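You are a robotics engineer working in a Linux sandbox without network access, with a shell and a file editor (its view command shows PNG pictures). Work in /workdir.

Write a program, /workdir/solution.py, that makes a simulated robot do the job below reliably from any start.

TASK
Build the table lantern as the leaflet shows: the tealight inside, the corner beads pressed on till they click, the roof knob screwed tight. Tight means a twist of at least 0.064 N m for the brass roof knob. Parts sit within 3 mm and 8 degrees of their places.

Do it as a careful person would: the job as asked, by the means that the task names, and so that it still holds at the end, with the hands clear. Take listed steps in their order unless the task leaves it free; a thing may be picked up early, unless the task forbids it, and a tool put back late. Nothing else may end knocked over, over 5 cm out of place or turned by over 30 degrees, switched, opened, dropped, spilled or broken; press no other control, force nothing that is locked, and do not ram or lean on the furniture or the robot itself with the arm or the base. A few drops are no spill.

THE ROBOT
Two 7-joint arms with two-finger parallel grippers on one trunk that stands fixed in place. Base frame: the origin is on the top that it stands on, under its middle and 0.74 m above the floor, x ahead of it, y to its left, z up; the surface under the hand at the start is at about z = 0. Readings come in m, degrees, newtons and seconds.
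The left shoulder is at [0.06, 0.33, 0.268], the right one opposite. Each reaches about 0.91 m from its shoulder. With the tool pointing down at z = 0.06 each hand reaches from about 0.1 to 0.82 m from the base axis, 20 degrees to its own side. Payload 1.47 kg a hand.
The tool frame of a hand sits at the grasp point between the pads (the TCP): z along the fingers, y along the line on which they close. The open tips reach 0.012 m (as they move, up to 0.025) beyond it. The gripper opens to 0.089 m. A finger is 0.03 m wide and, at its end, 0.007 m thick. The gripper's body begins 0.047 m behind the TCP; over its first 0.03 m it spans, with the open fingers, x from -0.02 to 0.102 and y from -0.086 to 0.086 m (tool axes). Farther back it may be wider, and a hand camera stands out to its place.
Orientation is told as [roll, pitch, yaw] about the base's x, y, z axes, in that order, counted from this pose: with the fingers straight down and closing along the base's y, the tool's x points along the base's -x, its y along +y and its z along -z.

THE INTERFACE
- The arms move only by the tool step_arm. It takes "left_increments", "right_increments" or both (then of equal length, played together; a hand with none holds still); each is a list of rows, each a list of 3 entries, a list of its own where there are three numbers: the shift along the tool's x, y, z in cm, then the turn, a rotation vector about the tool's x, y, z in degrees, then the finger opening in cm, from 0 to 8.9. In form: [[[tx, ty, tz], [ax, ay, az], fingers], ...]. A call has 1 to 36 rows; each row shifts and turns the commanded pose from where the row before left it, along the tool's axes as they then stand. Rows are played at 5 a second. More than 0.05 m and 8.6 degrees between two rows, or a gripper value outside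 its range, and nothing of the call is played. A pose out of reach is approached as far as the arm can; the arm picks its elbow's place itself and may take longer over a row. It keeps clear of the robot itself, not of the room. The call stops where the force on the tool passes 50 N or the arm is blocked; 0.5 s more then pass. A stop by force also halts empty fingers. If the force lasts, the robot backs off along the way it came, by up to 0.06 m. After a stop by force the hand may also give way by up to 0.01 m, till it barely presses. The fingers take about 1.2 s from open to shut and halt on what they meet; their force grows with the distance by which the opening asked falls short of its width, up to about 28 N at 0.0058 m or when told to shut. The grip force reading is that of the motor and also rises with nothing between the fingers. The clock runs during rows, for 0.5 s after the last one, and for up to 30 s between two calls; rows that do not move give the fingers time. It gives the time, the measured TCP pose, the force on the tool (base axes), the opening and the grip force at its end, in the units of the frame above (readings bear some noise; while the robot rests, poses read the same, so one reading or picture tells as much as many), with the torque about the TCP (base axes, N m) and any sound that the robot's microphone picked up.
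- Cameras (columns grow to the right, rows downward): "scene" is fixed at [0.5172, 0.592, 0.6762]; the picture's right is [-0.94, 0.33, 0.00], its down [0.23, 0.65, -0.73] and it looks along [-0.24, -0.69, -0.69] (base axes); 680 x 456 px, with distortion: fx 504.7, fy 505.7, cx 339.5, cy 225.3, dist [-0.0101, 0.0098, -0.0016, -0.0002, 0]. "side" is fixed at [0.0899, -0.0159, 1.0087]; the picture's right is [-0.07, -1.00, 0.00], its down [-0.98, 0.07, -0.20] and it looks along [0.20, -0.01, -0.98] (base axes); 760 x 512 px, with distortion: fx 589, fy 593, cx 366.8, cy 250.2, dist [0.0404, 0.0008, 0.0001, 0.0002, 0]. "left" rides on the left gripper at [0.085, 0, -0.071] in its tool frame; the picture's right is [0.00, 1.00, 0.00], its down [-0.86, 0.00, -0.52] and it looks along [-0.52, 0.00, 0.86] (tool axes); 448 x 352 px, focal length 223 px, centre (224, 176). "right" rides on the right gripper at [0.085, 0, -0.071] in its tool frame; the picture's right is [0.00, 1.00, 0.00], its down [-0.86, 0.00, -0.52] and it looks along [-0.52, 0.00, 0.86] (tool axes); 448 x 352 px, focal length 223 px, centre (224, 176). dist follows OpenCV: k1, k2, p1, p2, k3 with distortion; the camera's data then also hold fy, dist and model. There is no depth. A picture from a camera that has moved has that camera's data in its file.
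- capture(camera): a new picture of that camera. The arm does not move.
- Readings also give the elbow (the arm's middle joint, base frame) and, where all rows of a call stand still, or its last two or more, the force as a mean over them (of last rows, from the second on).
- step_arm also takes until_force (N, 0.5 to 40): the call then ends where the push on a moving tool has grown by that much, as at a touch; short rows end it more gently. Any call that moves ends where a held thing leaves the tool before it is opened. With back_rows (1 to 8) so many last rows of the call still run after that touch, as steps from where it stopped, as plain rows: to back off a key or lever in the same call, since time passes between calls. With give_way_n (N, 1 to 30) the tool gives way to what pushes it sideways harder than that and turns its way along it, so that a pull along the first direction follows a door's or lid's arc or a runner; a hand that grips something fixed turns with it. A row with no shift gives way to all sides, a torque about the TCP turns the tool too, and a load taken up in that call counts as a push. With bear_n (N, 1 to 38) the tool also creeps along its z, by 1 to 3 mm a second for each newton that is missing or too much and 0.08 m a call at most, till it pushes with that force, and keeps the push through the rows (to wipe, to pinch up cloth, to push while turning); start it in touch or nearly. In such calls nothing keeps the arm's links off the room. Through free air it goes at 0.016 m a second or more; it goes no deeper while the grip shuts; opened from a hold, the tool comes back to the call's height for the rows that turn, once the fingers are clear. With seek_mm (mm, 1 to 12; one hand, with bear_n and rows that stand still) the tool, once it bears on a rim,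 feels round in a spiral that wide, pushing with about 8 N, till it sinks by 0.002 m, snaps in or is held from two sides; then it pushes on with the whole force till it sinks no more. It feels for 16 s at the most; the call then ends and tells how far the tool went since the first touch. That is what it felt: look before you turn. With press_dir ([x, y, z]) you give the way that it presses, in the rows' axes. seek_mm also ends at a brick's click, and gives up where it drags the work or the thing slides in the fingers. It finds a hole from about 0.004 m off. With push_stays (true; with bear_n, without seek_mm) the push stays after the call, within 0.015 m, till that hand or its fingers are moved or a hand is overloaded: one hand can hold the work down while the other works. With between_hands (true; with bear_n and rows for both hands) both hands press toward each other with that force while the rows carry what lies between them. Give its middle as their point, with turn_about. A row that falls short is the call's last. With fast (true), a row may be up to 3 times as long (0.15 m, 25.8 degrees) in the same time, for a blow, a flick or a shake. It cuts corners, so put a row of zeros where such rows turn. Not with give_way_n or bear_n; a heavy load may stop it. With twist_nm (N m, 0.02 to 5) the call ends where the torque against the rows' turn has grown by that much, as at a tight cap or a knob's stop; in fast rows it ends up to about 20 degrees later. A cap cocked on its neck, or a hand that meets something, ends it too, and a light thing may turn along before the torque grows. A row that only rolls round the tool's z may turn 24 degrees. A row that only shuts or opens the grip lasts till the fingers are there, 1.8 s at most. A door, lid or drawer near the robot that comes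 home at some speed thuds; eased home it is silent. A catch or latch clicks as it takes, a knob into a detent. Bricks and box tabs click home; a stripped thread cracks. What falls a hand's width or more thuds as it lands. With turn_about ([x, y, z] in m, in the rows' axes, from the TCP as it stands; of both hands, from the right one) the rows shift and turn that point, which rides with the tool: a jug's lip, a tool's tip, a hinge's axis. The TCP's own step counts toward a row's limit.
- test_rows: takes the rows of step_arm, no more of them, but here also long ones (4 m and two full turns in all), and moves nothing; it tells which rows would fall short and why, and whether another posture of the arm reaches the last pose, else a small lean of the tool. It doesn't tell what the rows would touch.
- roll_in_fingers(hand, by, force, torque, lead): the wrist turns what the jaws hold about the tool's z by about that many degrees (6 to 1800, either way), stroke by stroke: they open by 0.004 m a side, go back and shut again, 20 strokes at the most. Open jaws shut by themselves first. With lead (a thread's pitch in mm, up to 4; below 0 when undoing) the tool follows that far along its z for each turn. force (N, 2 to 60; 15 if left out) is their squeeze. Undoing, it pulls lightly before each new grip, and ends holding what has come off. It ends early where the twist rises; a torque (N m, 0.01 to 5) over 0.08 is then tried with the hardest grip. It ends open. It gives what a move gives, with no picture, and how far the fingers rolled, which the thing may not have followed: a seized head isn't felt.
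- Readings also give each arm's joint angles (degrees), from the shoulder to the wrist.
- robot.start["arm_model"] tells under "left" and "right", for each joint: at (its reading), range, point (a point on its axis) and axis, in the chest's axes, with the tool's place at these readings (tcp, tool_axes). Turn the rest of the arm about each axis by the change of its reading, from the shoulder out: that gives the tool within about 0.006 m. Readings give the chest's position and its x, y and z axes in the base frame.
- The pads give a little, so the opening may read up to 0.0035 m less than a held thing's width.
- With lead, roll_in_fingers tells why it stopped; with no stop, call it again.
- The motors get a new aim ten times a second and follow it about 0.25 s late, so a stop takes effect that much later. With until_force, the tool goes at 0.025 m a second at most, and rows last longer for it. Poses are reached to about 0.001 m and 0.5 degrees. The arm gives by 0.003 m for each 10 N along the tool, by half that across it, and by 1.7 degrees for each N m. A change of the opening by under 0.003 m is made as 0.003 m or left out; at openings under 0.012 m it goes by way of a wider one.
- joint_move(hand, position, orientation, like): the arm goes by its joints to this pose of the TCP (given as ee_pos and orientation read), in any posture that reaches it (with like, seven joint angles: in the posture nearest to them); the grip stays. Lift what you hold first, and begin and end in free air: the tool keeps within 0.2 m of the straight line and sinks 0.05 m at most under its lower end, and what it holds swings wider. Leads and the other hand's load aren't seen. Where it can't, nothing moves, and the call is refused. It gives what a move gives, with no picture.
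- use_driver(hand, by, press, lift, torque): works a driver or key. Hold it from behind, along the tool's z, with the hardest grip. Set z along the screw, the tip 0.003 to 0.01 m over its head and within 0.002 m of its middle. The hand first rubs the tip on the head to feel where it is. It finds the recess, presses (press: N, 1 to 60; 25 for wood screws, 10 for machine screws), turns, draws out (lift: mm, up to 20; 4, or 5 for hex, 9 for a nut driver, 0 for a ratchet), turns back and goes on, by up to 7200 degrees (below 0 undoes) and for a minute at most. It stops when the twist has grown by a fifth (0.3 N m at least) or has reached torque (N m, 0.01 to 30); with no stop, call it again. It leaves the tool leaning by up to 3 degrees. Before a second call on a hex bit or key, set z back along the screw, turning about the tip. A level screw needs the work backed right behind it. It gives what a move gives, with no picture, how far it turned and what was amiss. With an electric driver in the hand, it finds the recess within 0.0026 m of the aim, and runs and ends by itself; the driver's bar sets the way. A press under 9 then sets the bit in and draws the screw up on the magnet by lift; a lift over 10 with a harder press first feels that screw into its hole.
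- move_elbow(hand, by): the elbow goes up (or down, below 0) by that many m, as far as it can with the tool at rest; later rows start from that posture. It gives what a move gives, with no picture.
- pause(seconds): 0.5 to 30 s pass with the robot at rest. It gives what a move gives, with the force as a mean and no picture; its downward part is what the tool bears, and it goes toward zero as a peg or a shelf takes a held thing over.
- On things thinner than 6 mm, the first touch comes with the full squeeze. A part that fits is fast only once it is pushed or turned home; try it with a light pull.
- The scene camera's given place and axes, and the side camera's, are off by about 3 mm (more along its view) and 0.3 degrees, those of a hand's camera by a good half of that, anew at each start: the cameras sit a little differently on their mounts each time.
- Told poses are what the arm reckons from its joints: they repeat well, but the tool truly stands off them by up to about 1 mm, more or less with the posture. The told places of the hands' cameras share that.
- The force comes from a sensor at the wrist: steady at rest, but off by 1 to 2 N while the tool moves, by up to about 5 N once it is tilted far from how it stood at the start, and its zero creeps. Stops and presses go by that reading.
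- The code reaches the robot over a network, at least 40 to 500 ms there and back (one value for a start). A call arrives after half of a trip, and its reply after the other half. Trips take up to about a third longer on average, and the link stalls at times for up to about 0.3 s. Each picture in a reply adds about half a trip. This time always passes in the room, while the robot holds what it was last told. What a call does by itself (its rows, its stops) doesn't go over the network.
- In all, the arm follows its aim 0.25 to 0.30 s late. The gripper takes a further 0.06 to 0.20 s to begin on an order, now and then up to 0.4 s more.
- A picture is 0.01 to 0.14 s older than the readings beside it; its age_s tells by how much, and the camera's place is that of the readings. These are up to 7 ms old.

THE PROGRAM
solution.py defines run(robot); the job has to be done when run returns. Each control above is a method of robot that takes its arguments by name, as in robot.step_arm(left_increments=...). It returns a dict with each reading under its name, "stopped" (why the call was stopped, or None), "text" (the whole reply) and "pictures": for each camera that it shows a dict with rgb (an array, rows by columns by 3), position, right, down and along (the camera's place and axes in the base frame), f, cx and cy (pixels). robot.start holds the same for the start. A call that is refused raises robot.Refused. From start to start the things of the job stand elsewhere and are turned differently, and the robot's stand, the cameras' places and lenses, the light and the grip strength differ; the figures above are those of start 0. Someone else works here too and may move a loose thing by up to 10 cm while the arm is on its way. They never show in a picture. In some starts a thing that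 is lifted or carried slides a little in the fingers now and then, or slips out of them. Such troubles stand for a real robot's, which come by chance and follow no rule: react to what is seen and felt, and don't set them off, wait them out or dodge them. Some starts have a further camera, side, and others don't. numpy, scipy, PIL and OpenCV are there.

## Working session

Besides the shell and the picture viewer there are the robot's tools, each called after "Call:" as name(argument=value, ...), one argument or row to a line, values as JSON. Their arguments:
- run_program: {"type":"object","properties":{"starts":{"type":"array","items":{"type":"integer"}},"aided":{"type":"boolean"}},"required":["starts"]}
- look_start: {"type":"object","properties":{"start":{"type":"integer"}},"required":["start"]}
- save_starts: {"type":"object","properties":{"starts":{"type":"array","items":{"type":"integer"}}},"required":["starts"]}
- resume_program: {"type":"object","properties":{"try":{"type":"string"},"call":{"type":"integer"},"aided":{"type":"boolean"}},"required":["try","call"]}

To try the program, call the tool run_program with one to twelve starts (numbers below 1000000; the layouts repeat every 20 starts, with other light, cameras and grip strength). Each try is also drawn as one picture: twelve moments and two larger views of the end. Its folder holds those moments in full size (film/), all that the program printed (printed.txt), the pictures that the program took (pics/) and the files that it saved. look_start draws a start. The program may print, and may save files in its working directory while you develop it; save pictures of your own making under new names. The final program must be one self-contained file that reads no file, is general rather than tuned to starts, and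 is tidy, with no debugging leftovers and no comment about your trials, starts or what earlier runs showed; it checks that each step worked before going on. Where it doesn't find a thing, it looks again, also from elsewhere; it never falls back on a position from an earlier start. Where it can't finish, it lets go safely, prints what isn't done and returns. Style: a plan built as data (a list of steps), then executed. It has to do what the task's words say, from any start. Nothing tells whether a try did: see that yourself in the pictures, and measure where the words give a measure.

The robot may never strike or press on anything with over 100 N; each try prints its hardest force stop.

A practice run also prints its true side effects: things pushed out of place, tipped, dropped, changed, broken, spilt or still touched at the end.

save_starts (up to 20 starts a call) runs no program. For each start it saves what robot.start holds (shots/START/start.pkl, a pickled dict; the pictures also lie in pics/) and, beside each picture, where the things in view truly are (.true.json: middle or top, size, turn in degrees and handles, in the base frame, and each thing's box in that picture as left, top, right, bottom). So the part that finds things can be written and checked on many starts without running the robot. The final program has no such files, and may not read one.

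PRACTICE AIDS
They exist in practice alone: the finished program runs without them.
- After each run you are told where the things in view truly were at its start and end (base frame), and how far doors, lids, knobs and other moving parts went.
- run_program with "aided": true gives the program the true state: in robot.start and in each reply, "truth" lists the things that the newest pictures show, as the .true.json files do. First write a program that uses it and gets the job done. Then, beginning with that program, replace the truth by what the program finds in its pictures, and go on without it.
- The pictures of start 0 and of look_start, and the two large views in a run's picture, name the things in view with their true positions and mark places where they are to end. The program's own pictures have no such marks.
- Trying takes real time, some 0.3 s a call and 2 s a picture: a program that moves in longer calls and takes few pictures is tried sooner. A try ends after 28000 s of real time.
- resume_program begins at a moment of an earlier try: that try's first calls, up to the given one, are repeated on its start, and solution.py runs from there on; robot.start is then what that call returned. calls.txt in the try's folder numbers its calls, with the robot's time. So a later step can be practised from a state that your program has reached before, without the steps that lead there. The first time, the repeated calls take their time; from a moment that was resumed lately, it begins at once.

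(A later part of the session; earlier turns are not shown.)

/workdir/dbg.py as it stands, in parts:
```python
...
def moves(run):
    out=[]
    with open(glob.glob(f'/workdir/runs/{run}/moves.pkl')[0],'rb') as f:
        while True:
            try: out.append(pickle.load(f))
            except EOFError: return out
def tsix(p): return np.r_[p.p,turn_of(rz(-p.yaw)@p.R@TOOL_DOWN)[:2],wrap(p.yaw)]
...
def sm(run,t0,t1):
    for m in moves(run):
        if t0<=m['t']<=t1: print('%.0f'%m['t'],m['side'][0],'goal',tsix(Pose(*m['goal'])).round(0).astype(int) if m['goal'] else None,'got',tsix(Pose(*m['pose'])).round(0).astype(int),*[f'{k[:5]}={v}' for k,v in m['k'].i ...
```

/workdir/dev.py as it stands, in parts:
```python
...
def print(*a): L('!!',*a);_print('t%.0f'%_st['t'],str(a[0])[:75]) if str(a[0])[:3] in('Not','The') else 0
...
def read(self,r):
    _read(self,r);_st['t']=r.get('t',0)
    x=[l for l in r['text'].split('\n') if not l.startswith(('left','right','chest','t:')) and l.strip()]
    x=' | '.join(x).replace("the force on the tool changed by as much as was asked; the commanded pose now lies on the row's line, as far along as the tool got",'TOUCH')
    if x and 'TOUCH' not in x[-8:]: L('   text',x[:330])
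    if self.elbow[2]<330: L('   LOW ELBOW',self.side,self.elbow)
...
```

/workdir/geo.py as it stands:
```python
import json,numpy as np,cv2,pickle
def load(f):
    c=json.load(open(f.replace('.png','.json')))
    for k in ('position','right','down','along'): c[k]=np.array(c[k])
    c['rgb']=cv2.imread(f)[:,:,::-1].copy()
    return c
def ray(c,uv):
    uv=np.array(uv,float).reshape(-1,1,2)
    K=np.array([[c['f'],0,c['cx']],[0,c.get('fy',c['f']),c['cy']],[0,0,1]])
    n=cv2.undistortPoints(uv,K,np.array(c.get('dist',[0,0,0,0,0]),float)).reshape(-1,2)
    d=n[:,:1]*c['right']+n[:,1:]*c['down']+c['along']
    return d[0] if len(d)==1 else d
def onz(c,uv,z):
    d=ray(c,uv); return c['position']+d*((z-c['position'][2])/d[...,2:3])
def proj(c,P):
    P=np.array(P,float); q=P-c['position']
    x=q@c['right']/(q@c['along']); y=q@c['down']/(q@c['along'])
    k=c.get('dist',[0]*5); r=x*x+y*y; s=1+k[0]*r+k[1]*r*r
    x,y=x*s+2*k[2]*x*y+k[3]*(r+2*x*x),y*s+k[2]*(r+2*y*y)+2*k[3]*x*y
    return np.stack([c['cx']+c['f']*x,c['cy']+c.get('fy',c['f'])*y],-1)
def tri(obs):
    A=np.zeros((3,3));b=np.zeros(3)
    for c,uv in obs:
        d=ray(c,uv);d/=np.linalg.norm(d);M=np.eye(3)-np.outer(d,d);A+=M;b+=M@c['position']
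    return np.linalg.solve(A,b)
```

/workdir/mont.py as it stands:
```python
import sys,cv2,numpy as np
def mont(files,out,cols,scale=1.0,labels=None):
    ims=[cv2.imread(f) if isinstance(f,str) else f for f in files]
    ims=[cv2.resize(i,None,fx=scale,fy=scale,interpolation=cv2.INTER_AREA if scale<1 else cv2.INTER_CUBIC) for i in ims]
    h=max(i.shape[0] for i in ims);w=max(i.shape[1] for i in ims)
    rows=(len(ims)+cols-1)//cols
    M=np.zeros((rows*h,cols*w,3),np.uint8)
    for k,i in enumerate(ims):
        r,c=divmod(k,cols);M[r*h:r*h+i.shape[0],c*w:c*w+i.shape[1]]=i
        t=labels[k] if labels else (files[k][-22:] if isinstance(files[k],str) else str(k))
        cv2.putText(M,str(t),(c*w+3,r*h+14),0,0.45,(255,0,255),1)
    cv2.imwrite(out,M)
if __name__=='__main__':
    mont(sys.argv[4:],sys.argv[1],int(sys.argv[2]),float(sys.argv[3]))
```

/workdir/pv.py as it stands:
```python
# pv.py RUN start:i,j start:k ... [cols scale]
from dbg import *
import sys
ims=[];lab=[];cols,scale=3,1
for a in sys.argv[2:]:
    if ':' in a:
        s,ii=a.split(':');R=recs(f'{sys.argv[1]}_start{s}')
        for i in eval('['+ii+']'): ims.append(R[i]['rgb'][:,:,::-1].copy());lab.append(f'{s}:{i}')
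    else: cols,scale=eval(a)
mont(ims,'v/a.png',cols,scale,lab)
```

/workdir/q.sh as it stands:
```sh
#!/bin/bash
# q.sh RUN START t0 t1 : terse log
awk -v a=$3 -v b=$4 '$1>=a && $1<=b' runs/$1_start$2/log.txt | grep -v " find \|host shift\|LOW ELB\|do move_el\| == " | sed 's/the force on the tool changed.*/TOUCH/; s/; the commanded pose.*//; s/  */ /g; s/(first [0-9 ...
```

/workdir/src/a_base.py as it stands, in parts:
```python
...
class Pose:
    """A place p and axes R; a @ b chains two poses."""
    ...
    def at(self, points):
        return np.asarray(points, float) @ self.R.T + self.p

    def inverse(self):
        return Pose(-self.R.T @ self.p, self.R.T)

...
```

```bash
cd /workdir; for s in 1 2 6; do echo "#### $s"; t=$(grep -m1 DROP runs/037_start$s/log.txt | awk '{print $1}'); ./q.sh 037 $s $t 2000 | grep -v "lantern \[\| part \|seat \[" | sed 's/#[0-9]* //g; s/ y\[[^]]*\]//; s/ panel//; s/ off .*//' ; done
```

```text
#### 1
 291 DROP blue carry row 3 [449. -39. 250.]
 295 !! the blue has left the fingers
 354 locate 2 blue c[431.1 -3. 11.9] lean 87 z[-0.56 0.83 0.05] s0.91 
 401 locate 4 blue c[431.7 -2.9 13.4] lean 83 z[-0.55 0.83 0.12] s0.90 
 401 choose r blue c[431.7 -2.9 13.4] lean 83 z[-0.55 0.83 0.12]  tilt 11/90 w87)
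 432 barred right [173. 118. 14.] yaw -60 tilt 0
 446 held [0.05 0.12 0.53 -0.01 0.66 -0.29] s0.79  
 449 lower -0.7
 454 set_down [221.14 36.25 1.5 90. 0. -120. ] 
 464 locate 2 blue c[179.2 58.7 3.6] lean 91 z[-0.87 0.5 -0.02] s1.00 
 479 barred right [151. 112. 126.] yaw -62 tilt 0
 514 locate 4 blue c[179.7 59.2 2.4] lean 90 z[-0.87 0.5 0. ] s0.89 
 514 choose r blue c[179.7 59.2 2.4] lean 90 z[-0.87 0.5 0. ]  tilt 15/75 w87)
 542 barred left [260. -75. 306.] yaw 20 tilt 37
 589 held [0.1 0.23 -0.59 -0.13 -0.29 0.14] s0.95  
 597 lower -0.0
 601 RESULT blue between its posts OK 331 s
 610 choose r green c[496.7 -271.4 51.5] lean 0 z[0. 0. 1.]  tilt 0/0 w3)
 632 DROP green carry row 2 [397. -153. 250.]
 635 !! the green has left the fingers
 646 locate 2 green c[352.6 -259.2 47.1] lean 39 z[0.02 0.63 0.78] s0.68 
 685 locate 4 green c[348.7 -247. 9.1] lean 86 z[-1. 0.01 0.07] s0.70 
 685 choose r green c[348.7 -247. 9.1] lean 86 z[-1. 0.01 0.07]  tilt 11/75 w87)
 756 held [-0.07 0.17 0.2 0.03 -0.21 0.23] s0.95  
 764 lower 0.6
 768 RESULT green between its posts OK 167 s
 776 choose r yellow c[416.9 -272. 51.5] lean 0 z[0. 0. 1.]  tilt 0/0 w3)
 792 !! the yellow is not where it was
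 812 locate 2 yellow c[413. -272.2 49.8] lean 4 z[-0.07 -0. 1. ] s0.87 
 845 locate 4 yellow c[412.3 -272.7 51.6] lean 5 z[-0.09 -0.01 1. ] s0.95 
 845 choose r yellow c[412.3 -272.7 51.6] lean 5 z[-0.09 -0.01 1. ]  tilt 5/0 w3)
 869 DROP yellow carry row 5 [374. -131. 251.]
 873 !! the yellow has left the fingers
 889 locate 2 yellow c[225.3 -105.7 11. ] lean 90 z[-0.13 0.99 -0.01] s0.94 
 936 locate 4 yellow c[224.6 -105.9 9.8] lean 90 z[-0.12 0.99 -0. ] s0.95 
 936 choose r yellow c[224.6 -105.9 9.8] lean 90 z[-0.12 0.99 -0. ]  tilt 10/90 w87)
 961 !! the yellow is not where it was
 988 locate 2 yellow c[231.6 -129.6 44.3] lean 21 z[0.02 0.36 0.93] s0.70 
 1023 locate 4 yellow c[226.2 -103.5 9.9] lean 90 z[-0.12 0.99 -0. ] s0.97 
 1023 choose r yellow c[226.2 -103.5 9.9] lean 90 z[-0.12 0.99 -0. ]  tilt 10/90 w87)
 1047 text stopped in row 1 right hand): the held thing left the tool
 1047 !! the yellow is not where it was
 1073 locate 2 yellow c[262.5 -121.1 59.8] lean 18 z[-0.05 0.3 0.95] s0.53 
 1105 locate 4 None s0.64 
 1143 locate 5 yellow c[283.1 -58.3 51.5] lean 0 z[0. 0. 1.] s0.73 
 1177 locate 4 yellow c[257.4 -90.4 10.7] lean 90 z[-0.19 0.98 -0. ] s0.98 
 1177 choose l yellow c[257.4 -90.4 10.7] lean 90 z[-0.19 0.98 -0. ]  tilt 11/90 w87)
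 1204 !! the yellow is not where it was
 1230 locate 2 yellow c[294.8 -83. 11. ] lean 84 z[-0.32 0.94 0.1 ] s0.91 
 1277 locate 4 yellow c[294.7 -82.6 11.7] lean 82 z[-0.32 0.94 0.13] s0.91 
 1277 choose l yellow c[294.7 -82.6 11.7] lean 82 z[-0.32 0.94 0.13]  tilt 9/90 w87)
 1306 barred right [383. 83. 311.] yaw -20 tilt 31
 1306 barred right [377. 67. 298.] yaw -20 tilt 45
 1352 held [-0.05 0.25 0.57 0.06 -0.48 0.04] s0.99  
 1360 lower -0.4
 1364 RESULT yellow between its posts OK 596 s
 1364 choose r red c[494.6 -153.2 51.5] lean 0 z[0. 0. 1.]  tilt 0/0 w3)
 1387 DROP red carry row 6 [390. -96. 250.]
 1392 !! the red has left the fingers
 1406 locate 2 red c[363.3 -150.6 19. ] lean 93 z[-0.68 -0.74 -0.05] s0.94 
 1453 locate 4 red c[363.8 -150.5 18.6] lean 92 z[-0.68 -0.74 -0.03] s0.85 
 1453 choose r red c[363.8 -150.5 18.6] lean 92 z[-0.68 -0.74 -0.03]  tilt 3/90 w87)
 1482 barred left [383. -83. 311.] yaw 20 tilt 32
 1526 held [-0.24 0.19 0.33 -0.05 -0.18 0.12] s0.97  
 1534 lower 0.2
 1538 RESULT red between its posts OK 174 s
 1545 real 1096 s
#### 2
 414 DROP blue carry row 10 [384. 57. 249.]
 419 !! the blue has left the fingers
 434 locate 2 blue c[256.2 88.6 9.7] lean 91 z[-0.84 -0.54 -0.02] s0.94 
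 480 locate 4 blue c[257. 88.3 12.3] lean 90 z[-0.85 -0.53 0. ] s0.92 
 480 choose FAIL
 480 !! the blue is out of reach
 521 room [344.42 -6.77 0.23 0.09 -0.09 -6.97] -> [344.42 -6.77 0.23 0.09 -0.09 -6.97] FAIL
 521 !! moving the lantern does not bring it within reach
 521 RESULT blue between its posts FAILED 242 s
 533 choose r green c[498.4 -268.4 51.5] lean 0 z[0. 0. 1.]  tilt 0/0 w3)
 556 DROP green carry row 0 [509. -193. 249.]
 559 !! the green has left the fingers
 569 locate 2 green c[528. -255.7 19.3] lean 103 z[0.94 -0.26 -0.22] s0.89 
 615 locate 4 green c[528.4 -256.2 17.9] lean 105 z[0.93 -0.27 -0.26] s0.80 
 615 choose r green c[528.4 -256.2 17.9] lean 105 z[0.93 -0.27 -0.26]  tilt 4/105 w87)
 686 held [-0.18 -0.03 -0.44 0.09 0.03 0.2 ] s0.96  
 694 lower 1.3
 698 RESULT green between its posts OK 167 s
 708 choose r yellow c[419.5 -270.1 51.5] lean 0 z[0. 0. 1.]  tilt 0/0 w3)
 729 DROP yellow carry row 0 [402. -240. 250.]
 733 !! the yellow has left the fingers
 748 locate 2 yellow c[366.6 -242.1 75.2] lean 155 z[-0.41 0.1 -0.91] s0.49 
 778 locate 4 yellow c[339.7 -250.4 2. ] lean 90 z[-0.97 -0.26 -0.01] s0.96 
 778 choose r yellow c[339.7 -250.4 2. ] lean 90 z[-0.97 -0.26 -0.01]  tilt 1/90 w87)
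 803 text stops so far: 1 the hardest at 50 N | stopped in row 1 right hand): the force on the tool passed its limit at 50 N the readings are from after the stop)
 803 !! the yellow is not where it was
 805 text stops so far: 1 the hardest at 50 N
 816 text stops so far: 1 the hardest at 50 N
 817 text stops so far: 1 the hardest at 50 N
 819 text stops so far: 1 the hardest at 50 N
 820 text stops so far: 1 the hardest at 50 N
 821 text stops so far: 1 the hardest at 50 N
 825 text stops so far: 1 the hardest at 50 N
 826 text stops so far: 1 the hardest at 50 N
 826 locate 2 yellow c[258.9 0.2 51.8] lean 4 z[-0.06 -0.01 1. ] s0.73 
 829 text stops so far: 1 the hardest at 50 N
 836 text stops so far: 1 the hardest at 50 N
 838 text stops so far: 1 the hardest at 50 N
 840 text stops so far: 1 the hardest at 50 N
 843 text stops so far: 1 the hardest at 50 N
 845 text stops so far: 1 the hardest at 50 N
 847 text stops so far: 1 the hardest at 50 N
 850 text stops so far: 1 the hardest at 50 N
 852 text stops so far: 1 the hardest at 50 N
 854 text stops so far: 1 the hardest at 50 N
 857 text stops so far: 1 the hardest at 50 N
 859 text stops so far: 1 the hardest at 50 N
 860 text stops so far: 1 the hardest at 50 N
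 862 text stops so far: 1 the hardest at 50 N
 862 locate 4 None s0.77 
 866 text stops so far: 1 the hardest at 50 N
 869 text stops so far: 1 the hardest at 50 N
 870 text stops so far: 1 the hardest at 50 N
 872 text stops so far: 1 the hardest at 50 N
 874 text stops so far: 1 the hardest at 50 N
 875 text stops so far: 1 the hardest at 50 N
 876 text stops so far: 1 the hardest at 50 N
 879 text stops so far: 1 the hardest at 50 N
 881 text stops so far: 1 the hardest at 50 N
 882 text stops so far: 1 the hardest at 50 N
 885 text stops so far: 1 the hardest at 50 N
 887 text stops so far: 1 the hardest at 50 N
 888 text stops so far: 1 the hardest at 50 N
 892 text stops so far: 1 the hardest at 50 N
 894 text stops so far: 1 the hardest at 50 N
 896 text stops so far: 1 the hardest at 50 N
 897 text stops so far: 1 the hardest at 50 N
 899 text stops so far: 1 the hardest at 50 N
 901 text stops so far: 1 the hardest at 50 N
 902 text stops so far: 1 the hardest at 50 N
 902 locate 5 yellow c[330.5 -208.9 44. ] lean 90 z[-0.97 -0.26 -0.01] s0.96 
 906 text stops so far: 1 the hardest at 50 N
 910 text stops so far: 1 the hardest at 50 N
 913 text stops so far: 1 the hardest at 50 N
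 915 text stops so far: 1 the hardest at 50 N
 918 text stops so far: 1 the hardest at 50 N
 921 text stops so far: 1 the hardest at 50 N
 923 text stops so far: 1 the hardest at 50 N
 926 text stops so far: 1 the hardest at 50 N
 929 text stops so far: 1 the hardest at 50 N
 931 text stops so far: 1 the hardest at 50 N
 934 text stops so far: 1 the hardest at 50 N
 937 text stops so far: 1 the hardest at 50 N
 937 locate 4 yellow c[340.5 -240.3 2.3] lean 89 z[-0.96 -0.27 0.01] s0.98 
 937 choose l yellow c[340.5 -240.3 2.3] lean 89 z[-0.96 -0.27 0.01]  tilt 1/90 w87)
 941 text stops so far: 1 the hardest at 50 N
 943 text stops so far: 1 the hardest at 50 N
 950 text stops so far: 1 the hardest at 50 N
 952 text stops so far: 1 the hardest at 50 N
 956 text stops so far: 1 the hardest at 50 N
 964 text stops so far: 1 the hardest at 50 N
 964 !! the yellow is not where it was
 966 text stops so far: 1 the hardest at 50 N
 976 text stops so far: 1 the hardest at 50 N
 979 text stops so far: 1 the hardest at 50 N
 980 text stops so far: 1 the hardest at 50 N
 984 text stops so far: 1 the hardest at 50 N
 985 text stops so far: 1 the hardest at 50 N
 987 text stops so far: 1 the hardest at 50 N
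 990 text stops so far: 1 the hardest at 50 N
 992 text stops so far: 1 the hardest at 50 N
 992 locate 2 yellow c[338.2 -235.4 3.3] lean 90 z[-0.96 -0.27 -0.01] s1.00 
 994 text stops so far: 1 the hardest at 50 N
 1000 text stops so far: 1 the hardest at 50 N
 1001 text stops so far: 1 the hardest at 50 N
 1002 text stops so far: 1 the hardest at 50 N
 1007 text stops so far: 1 the hardest at 50 N
 1013 text stops so far: 1 the hardest at 50 N
 1015 text stops so far: 1 the hardest at 50 N
 1018 text stops so far: 1 the hardest at 50 N
 1024 text stops so far: 1 the hardest at 50 N
 1026 text stops so far: 1 the hardest at 50 N
 1029 text stops so far: 1 the hardest at 50 N
 1031 text stops so far: 1 the hardest at 50 N
 1032 text stops so far: 1 the hardest at 50 N
 1038 text stops so far: 1 the hardest at 50 N
 1040 text stops so far: 1 the hardest at 50 N
 1043 text stops so far: 1 the hardest at 50 N
 1049 text stops so far: 1 the hardest at 50 N
 1049 locate 4 yellow c[338.8 -234.7 2.8] lean 90 z[-0.96 -0.27 -0. ] s0.88 
 1049 choose r yellow c[338.8 -234.7 2.8] lean 90 z[-0.96 -0.27 -0. ]  tilt 0/90 w87)
 1053 text stops so far: 1 the hardest at 50 N
 1057 text stops so far: 1 the hardest at 50 N
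 1064 text stops so far: 1 the hardest at 50 N
 1065 text stops so far: 1 the hardest at 50 N
 1070 text stops so far: 1 the hardest at 50 N
 1074 text stops so far: 1 the hardest at 50 N
 1076 text stops so far: 1 the hardest at 50 N
 1077 text stops so far: 1 the hardest at 50 N
 1079 text stops so far: 1 the hardest at 50 N
 1084 text stops so far: 1 the hardest at 50 N
 1084 text stops so far: 1 the hardest at 50 N
 1085 text stops so far: 1 the hardest at 50 N
 1091 text stops so far: 1 the hardest at 50 N
 1092 text stops so far: 1 the hardest at 50 N
 1093 text stops so far: 1 the hardest at 50 N
 1098 text stops so far: 1 the hardest at 50 N
 1100 text stops so far: 1 the hardest at 50 N
 1102 text stops so far: 1 the hardest at 50 N
 1106 text stops so far: 1 the hardest at 50 N
 1107 text stops so far: 1 the hardest at 50 N
 1111 text stops so far: 1 the hardest at 50 N
 1112 text stops so far: 1 the hardest at 50 N
 1114 text stops so far: 1 the hardest at 50 N
 1117 text stops so far: 1 the hardest at 50 N
 1118 text stops so far: 1 the hardest at 50 N
 1118 held [0.24 -0.07 0.02 -0.18 -0.34 0.06] s0.96  
 1120 text stops so far: 1 the hardest at 50 N
 1126 lower 0.5
 1127 text stops so far: 1 the hardest at 50 N
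 1130 text stops so far: 1 the hardest at 50 N
 1130 RESULT yellow between its posts OK 432 s
 1132 text stops so far: 1 the hardest at 50 N
 1138 text stops so far: 1 the hardest at 50 N
 1140 text stops so far: 1 the hardest at 50 N
 1140 choose r red c[496.8 -153.6 51.5] lean 0 z[0. 0. 1.]  tilt 0/0 w3)
 1141 text stops so far: 1 the hardest at 50 N
 1145 text stops so far: 1 the hardest at 50 N
 1149 text stops so far: 1 the hardest at 50 N
 1150 text stops so far: 1 the hardest at 50 N
 1155 text stops so far: 1 the hardest at 50 N
 1157 text stops so far: 1 the hardest at 50 N
 1159 text stops so far: 1 the hardest at 50 N
 1160 text stops so far: 1 the hardest at 50 N
 1162 text stops so far: 1 the hardest at 50 N
 1162 DROP red carry row 4 [275. -91. 250.]
 1166 text stops so far: 1 the hardest at 50 N
 1166 !! the red has left the fingers
 1167 text stops so far: 1 the hardest at 50 N
 1169 text stops so far: 1 the hardest at 50 N
 1170 text stops so far: 1 the hardest at 50 N
 1171 text stops so far: 1 the hardest at 50 N
 1172 text stops so far: 1 the hardest at 50 N
 1173 text stops so far: 1 the hardest at 50 N
 1177 text stops so far: 1 the hardest at 50 N
 1179 text stops so far: 1 the hardest at 50 N
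 1180 text stops so far: 1 the hardest at 50 N
 1181 text stops so far: 1 the hardest at 50 N
 1181 locate 2 red c[326.7 -249.4 5. ] lean 91 z[-1. 0.08 -0.02] s0.86 
 1184 text stops so far: 1 the hardest at 50 N
 1188 text stops so far: 1 the hardest at 50 N
 1191 text stops so far: 1 the hardest at 50 N
 1193 text stops so far: 1 the hardest at 50 N
 1196 text stops so far: 1 the hardest at 50 N
 1202 text stops so far: 1 the hardest at 50 N
 1204 text stops so far: 1 the hardest at 50 N
 1207 text stops so far: 1 the hardest at 50 N
 1210 text stops so far: 1 the hardest at 50 N
 1212 text stops so far: 1 the hardest at 50 N
 1215 text stops so far: 1 the hardest at 50 N
 1217 text stops so far: 1 the hardest at 50 N
 1218 text stops so far: 1 the hardest at 50 N
 1224 text stops so far: 1 the hardest at 50 N
 1224 locate 4 red c[327.2 -251.6 2. ] lean 90 z[-1. 0.08 -0.01] s1.00 
 1224 choose r red c[327.2 -251.6 2. ] lean 90 z[-1. 0.08 -0.01]  tilt 1/90 w87)
 1228 text stops so far: 1 the hardest at 50 N
 1232 text stops so far: 1 the hardest at 50 N
 1238 text stops so far: 1 the hardest at 50 N
 1240 text stops so far: 1 the hardest at 50 N
 1244 text stops so far: 1 the hardest at 50 N
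 1249 text stops so far: 1 the hardest at 50 N
 1251 text stops so far: 1 the hardest at 50 N
 1252 text stops so far: 1 the hardest at 50 N
 1254 text stops so far: 1 the hardest at 50 N
 1258 text stops so far: 1 the hardest at 50 N
 1259 text stops so far: 1 the hardest at 50 N
 1260 text stops so far: 1 the hardest at 50 N
 1265 text stops so far: 1 the hardest at 50 N
 1266 text stops so far: 1 the hardest at 50 N
 1268 text stops so far: 1 the hardest at 50 N
 1272 text stops so far: 1 the hardest at 50 N
 1274 text stops so far: 1 the hardest at 50 N
 1276 text stops so far: 1 the hardest at 50 N
 1280 text stops so far: 1 the hardest at 50 N
 1281 text stops so far: 1 the hardest at 50 N
 1286 text stops so far: 1 the hardest at 50 N
 1287 text stops so far: 1 the hardest at 50 N
 1288 text stops so far: 1 the hardest at 50 N
 1292 text stops so far: 1 the hardest at 50 N
 1293 text stops so far: 1 the hardest at 50 N
 1293 held [0.17 0.22 0.01 0.05 -0.22 0.24] s0.93  
 1295 text stops so far: 1 the hardest at 50 N
 1301 lower 0.5
 1302 text stops so far: 1 the hardest at 50 N
 1305 text stops so far: 1 the hardest at 50 N
 1305 RESULT red between its posts OK 175 s
 1307 text stops so far: 1 the hardest at 50 N
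 1312 text stops so far: 1 the hardest at 50 N
 1312 text stops so far: 1 the hardest at 50 N
 1312 real 919 s
#### 6
 266 DROP blue carry row 9 [453. 70. 250.]
 271 !! the blue has left the fingers
 324 locate 2 blue c[476.1 82.3 25. ] lean 110 z[0.87 -0.35 -0.34] s0.81 
 364 locate 4 blue c[473.3 82.9 21. ] lean 67 z[0.33 0.86 0.38] s0.88 
 364 choose r blue c[473.3 82.9 21. ] lean 67 z[0.33 0.86 0.38]  tilt 7/60 w87)
 404 held [-0.58 -0.15 0.5 0.21 0.11 0.28] s0.96  
 407 lower 1.8
 411 set_down [160. -187.5 1.5 90. -0. -180. ] 
 421 locate 2 blue c[176.7 -135. 45.1] lean 148 z[0.53 -0.04 -0.85] s0.56 
 453 locate 4 blue c[160.5 -140. 2.3] lean 91 z[-0.01 1. -0.02] s0.90 
 453 choose r blue c[160.5 -140. 2.3] lean 91 z[-0.01 1. -0.02]  tilt 1/90 w87)
 523 held [-0.12 0.04 0.27 -0.02 0.16 0.02] s0.99  
 530 lower -0.2
 534 RESULT blue between its posts OK 289 s
 542 choose r green c[503.7 -274.3 51.5] lean 0 z[0. 0. 1.]  tilt 0/0 w3)
 566 DROP green carry row 3 [508. -76. 250.]
 569 !! the green has left the fingers
 578 locate 2 None s0.27 
 607 locate 5 green c[463.4 -52.2 58.7] lean 3 z[-0.03 -0.05 1. ] s0.47 
 634 locate 4 green c[469.6 -40.7 18.2] lean 89 z[-0.21 0.98 0.01] s0.91 
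 634 choose l green c[469.6 -40.7 18.2] lean 89 z[-0.21 0.98 0.01]  tilt 1/90 w87)
 671 held [0.02 0.36 0.59 -0.1 0.74 0.08] s0.74  
 674 lower 2.8
 678 set_down [360. 212.5 1.5 90. -0. -180. ] 
 692 locate 2 green c[324. 416.1 52.6] lean 0 z[0. 0. 1.] s0.70 
 720 locate 4 None s0.45 
 758 locate 5 None s0.68 
 792 locate 5 green c[380.7 256.2 52.2] lean 86 z[0.29 -0.95 0.06] s0.68 
 820 locate 4 None s0.64 
 857 locate 5 green c[318.2 391.9 50.9] lean 0 z[0. 0. 1.] s0.74 
 890 locate 4 None s0.32 
 890 !! the green is nowhere to be seen
 890 RESULT green between its posts FAILED 356 s
 903 choose r yellow c[421.8 -273. 51.5] lean 0 z[0. 0. 1.]  tilt 0/0 w3)
 927 DROP yellow hover row 0 [347. -40. 232.]
 931 !! the yellow has left the fingers
 944 locate 2 yellow c[353.4 -40.4 134.5] lean 3 z[0.04 -0.02 1. ] s0.73 
 969 locate 4 yellow c[349.9 -39.2 137.8] lean 7 z[0.12 -0.01 0.99] s0.93 
 969 choose r yellow c[349.9 -39.2 137.8] lean 7 z[0.12 -0.01 0.99]  tilt 7/0 w3)
 989 held [0.47 -0.27 -0.84 0.04 0.42 0.12] s0.97  
 996 lower 0.4
 1000 RESULT yellow between its posts OK 98 s
 1000 choose r red c[498.7 -156.3 51.5] lean 0 z[0. 0. 1.]  tilt 0/0 w3)
 1021 DROP red carry row 20 [248. -87. 249.]
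 1028 !! the red has left the fingers
 1039 locate 2 red c[190.5 -93. 43.6] lean 77 z[-0.94 0.25 0.23] s0.70 
 1070 locate 4 red c[187.3 -66. 11.8] lean 84 z[-0.97 0.22 0.11] s0.94 
 1070 choose r red c[187.3 -66. 11.8] lean 84 z[-0.97 0.22 0.11]  tilt 9/90 w87)
 1095 barred left [263. -83. 311.] yaw 20 tilt 32
 1136 held [-0.19 -0.07 0.15 -0.14 0.04 -0. ] s0.96  
 1144 lower 0.0
 1148 RESULT red between its posts OK 148 s
 1156 real 867 s
```

```bash
cd /workdir && sed -i "s/if not l.startswith(('left','right','chest','t:'))/if not l.startswith(('left','right','chest','t:','stops so far'))/" dev.py && sed -i 's/grep -v " find /grep -v "N$\\| find /' q.sh && cat > qq.sh <<'EOF'
#!/bin/bash
# qq.sh RUN START t0 t1 : very terse
./q.sh $1 $2 $3 $4 | grep -v "lantern \[\| part \|seat \[\|held \[" | sed 's/#[0-9]* //g; s/ y\[[^]]*\]//; s/ panel//; s/ off .*//; s/text stops so far[^|]*| //; s/\(\.[0-9]\)[0-9] /\1 /g'
EOF
python -c "
from dbg import *
sm('037_start2',795,806);print()
sm('037_start2',955,967);print()
sm('037_start2',1068,1078);print()
sm('037_start1',952,963);print()
sm('037_start1',1040,1049);print()
sm('037_start1',1197,1206)
"; grep -h " look " runs/037_start1/log.txt | awk '($1>=950&&$1<=961)||($1>=1040&&$1<=1047)||($1>=1195&&$1<=1204){print $1,$3}'; grep -h " look " runs/037_start2/log.txt | awk '($1>=795&&$1<=803)||($1>=955&&$1<=964)||($1>=440&&$1<=480){print $1,$3}'
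```

```text
798 r goal [ 339 -251   22   -1    0 -165] got [ 340 -251   22   -1    0 -165] until=4.0  F [0.8, -0.1, 0.9] w 89 q7 -24
801 r goal [ 339 -251   11    0    0 -165] got [ 340 -252   13    0    1 -165] until=1.5 shift=2 STOP F [0.5, -0.3, 1.0] w 89 q7 -21
803 r goal None got [ 345 -252   27    0    1 -165] grip=0 STOP F [2.8, -1.6, 10.7] w 45 q7 -25
805 r goal None got [ 344 -254   28    0    1 -165] grip=58.8  F [0.5, 0.1, 0.6] w 59 q7 -26

956 l goal [ 341 -241   22   -1   -1 -164] got [ 341 -242   22    0    0 -164] until=4.0  F [-0.1, -0.5, -0.2] w 88 q7 77
959 l goal [ 341 -241   10   -1    0 -164] got [ 341 -241   13   -1    0 -164] until=1.5 shift=2 STOP F [-0.1, -0.3, 0.3] w 88 q7 77
964 l goal None got [ 343 -246   26    0    0 -164] grip=0  F [-0.5, 1.5, 17.4] w 0 q7 77
966 l goal None got [ 343 -247   28    0    0 -164] grip=14.0  F [0.0, -1.2, 2.6] w 14 q7 77

1070 r goal [ 339 -234   23    0    0 -165] got [ 339 -234   22    0    0 -165] until=4.0  F [0.7, 0.7, 0.0] w 89 q7 -22
1072 r goal [ 338 -235   11    0    0 -165] got [ 338 -234   13    0    0 -165] until=1.5 shift=2 STOP F [0.0, 0.3, 1.7] w 89 q7 -19
1074 r goal None got [ 340 -235   14    0    0 -165] grip=0  F [0.5, 0.8, 7.9] w 87 q7 -19
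1076 r goal [ 339 -235   38    0    0 -165] got [ 339 -235   38    0    0 -165] until=20  F [0.8, 0.5, -0.6] w 87 q7 -25
1077 r goal [ 339 -235  178    0    0 -165] got [ 338 -234  178    0    0 -165]  F [1.2, 0.1, -0.3] w 87 q7 -25

956 r goal [ 224 -132   29  -10    0   97] got [ 224 -132   30  -10    0   97] until=4.0  F [-0.1, 0.6, -0.3] w 89 q7 135
959 r goal [ 226 -132   18  -10    0   97] got [ 226 -130   21  -10    0   97] until=1.5 shift=2 STOP F [0.1, 0.5, 1.1] w 89 q7 140
961 r goal None got [ 229 -128   27   -9   -1   97] grip=0  F [3.0, -5.1, 27.0] w 76 q7 137

1041 r goal [ 226 -129   30  -10    0   97] got [ 225 -130   30  -10    0   97] until=4.0  F [0.1, 0.6, -0.6] w 88 q7 147
1044 r goal [ 228 -129   18  -10    0   97] got [ 226 -129   21  -10    0   97] until=1.5 shift=2 STOP F [0.2, 0.0, 0.7] w 88 q7 150
1047 r goal None got [ 224 -125   28   -9   -1   97] grip=0 STOP F [-4.4, -2.7, 10.9] w 55 q7 146

1198 l goal [253 -91  30 -11   0 101] got [254 -91  30 -11   0 101] until=4.0  F [0.2, -0.3, 0.5] w 89 q7 19
1201 l goal [255 -89  18 -11   0 101] got [254 -89  22 -11   0 101] until=1.5 shift=2 STOP F [0.5, -0.5, 1.6] w 89 q7 20
1204 l goal None got [253 -96  34 -13   1 100] grip=0  F [-5.1, -3.6, 19.0] w 50 q7 21
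950 86
956 87
1041 95
1198 112
448 45
459 46
469 47
480 48
798 77
956 94
```

```bash
cd /workdir && python pv.py 037 2:77,94,46 1:87,112 6:50 3,1.15; python -c "
from dbg import *
for s in (1,2,4,5,6):
  M=moves('037_start%d'%s)
  for a,b in zip(M,M[1:]):
    if a['k'].get('shift')==2: print(s,'%.0f'%a['t'],a['side'][0],(Pose(*a['goal']).inverse().at(a['pose'][0])).round(1),'z %.1f'%a['pose'][0][2],'w %.1f'%a['w'],'STOP' if a['stopped'] else '    ',tsix(Pose(*a['pose']))[3:5].round(),'->',(Pose(*a['pose']).inverse().at(b['pose'][0])).round(1),'w %.1f'%b['w'],b['F'],b['G'])
"
```

```text
1 427 r [ 0.6  0.5 -2.4] z 20.5 w 88.8 STOP [-8.  7.] -> [-0.2 -0.1 -1. ] w 87.1 [-1.3, -0.6, 5.2] 26.8
1 536 r [ 0.9 -1.6 -1.9] z 15.7 w 89.2      [ 0. 15.] -> [-0.7 -0.4 -1.3] w 86.7 [-0.1, 0.5, 6.5] 27.3
1 708 r [0.5 0.1 0.1] z 19.6 w 88.8      [ 2. 11.] -> [0.6 0.3 0.2] w 86.7 [-1.2, 0.5, 2.1] 26.7
1 959 r [-1.4 -0.9 -3.2] z 21.2 w 88.8 STOP [-10.  -0.] -> [-2.1 -4.1 -4.9] w 75.6 [3.0, -5.1, 27.0] 24.9
1 1044 r [-0.5  0.5 -3.1] z 21.0 w 88.4 STOP [-10.  -0.] -> [-3.8  0.4 -7.4] w 55.2 [-4.4, -2.7, 10.9] 14.7
1 1201 l [-0.1  0.  -3.7] z 22.0 w 88.8 STOP [-11.   0.] -> [  6.7   0.  -11.8] w 50.4 [-5.1, -3.6, 19.0] 24.8
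1 1301 l [-0.2  0.4 -1.8] z 22.0 w 88.8 STOP [-4. -8.] -> [ 0.5 -0.1 -1.3] w 86.7 [0.0, 0.4, 3.5] 26.5
1 1477 r [-0.3  0.7 -1.3] z 28.9 w 88.8 STOP [3. 2.] -> [ 1.3 -0.3 -0.9] w 87.1 [-1.4, 0.1, 3.7] 27.2
2 637 r [-0.3  0.1  0.3] z 30.0 w 88.8      [4. 0.] -> [ 1.  -0.5 -1.3] w 86.7 [1.2, 0.3, 3.6] 27.6
2 801 r [ 0.7  0.4 -2.5] z 13.1 w 88.8 STOP [-0.  1.] -> [  5.1   2.2 -13.9] w 44.8 [2.8, -1.6, 10.7] 3.8
2 959 l [ 0.3 -0.  -2.2] z 12.6 w 88.3 STOP [-1. -0.] -> [  0.9   5.6 -13.9] w 0.0 [-0.5, 1.5, 17.4] 7.1
2 1072 r [ 0.4 -0.6 -2. ] z 12.8 w 88.8 STOP [0. 0.] -> [ 1.   1.2 -1. ] w 86.7 [0.5, 0.8, 7.9] 26.3
2 1247 r [ 0.6 -0.1 -2.6] z 12.9 w 88.3 STOP [0. 1.] -> [ 1.  -0.2 -1.1] w 86.7 [0.0, 0.0, 4.9] 26.7
4 858 r [ 0.   0.2 -0. ] z 52.1 w 88.5      [-0. -8.] -> [-0.  -0.1  0. ] w 86.7 [0.5, -0.7, 0.7] 27.4
4 1255 r [-0.2  0.1 -1.8] z 12.8 w 88.5 STOP [0. 0.] -> [-0.2  0.3 -0.8] w 86.7 [0.5, -0.3, 3.8] 26.9
4 1410 r [ 0.9 -0.3 -0.3] z 24.8 w 88.5      [-0.  4.] -> [-0.3 -0.3 -0.2] w 86.7 [0.3, -0.2, 1.3] 27.1
4 1499 l [ 0.1 -0.7 -1.4] z 16.2 w 88.5      [ 1. 14.] -> [ 0.  -0.4 -0.9] w 86.7 [0.5, 1.2, 3.0] 27.5
5 394 l [-0.1  0.4 -2. ] z 12.6 w 88.7 STOP [0. 1.] -> [ 0.1 -0.2 -1.1] w 86.7 [-0.4, 1.0, 2.7] 27.0
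5 652 r [ 0.3  0.4 -1.9] z 30.4 w 88.7 STOP [-0.  0.] -> [ 0.1 -0.7 -1.5] w 86.7 [0.0, 1.0, 1.7] 26.6
5 719 r [-0.4  0.2 -2.9] z 31.4 w 88.7 STOP [-1.  0.] -> [  6.3   2.1 -13.7] w 42.0 [-3.2, -4.1, 26.4] 8.8
5 802 r [ 0.4 -0.3 -2.4] z 30.7 w 88.5 STOP [0. 0.] -> [-0.5 -0.3 -1.2] w 86.7 [0.7, 1.1, 2.2] 27.1
5 903 l [ 0.  -0.4 -0.2] z 37.9 w 88.7      [-3. 17.] -> [ 0.   0.  -0.5] w 86.7 [-0.2, -0.2, 0.7] 26.5
5 1344 l [ 0.4 -0.1 -0.9] z 25.2 w 88.7      [-4. 13.] -> [ 0.4 -1.1 -0.7] w 86.7 [-1.0, 0.3, 3.3] 26.7
6 386 r [ 0.   0.6 -0.4] z 36.2 w 88.7      [-0. -7.] -> [ 0.2 -0.3 -0.6] w 86.8 [-0.4, -1.4, 2.5] 26.9
6 473 r [ 0.3 -0.2 -2.8] z 13.2 w 88.7 STOP [0. 1.] -> [ 0.  -0.7 -1.3] w 86.8 [-0.3, -0.7, 3.0] 28.0
6 653 l [0.1 0.1 0.4] z 26.1 w 88.7      [0. 1.] -> [-0.1  0.1 -0.4] w 86.8 [0.1, 0.4, 1.5] 26.9
6 1090 r [-0.3 -0.3 -2.7] z 20.3 w 88.7 STOP [-7. -6.] -> [ 0.4  0.8 -0.4] w 86.8 [-1.7, -4.1, 8.1] 27.2
```

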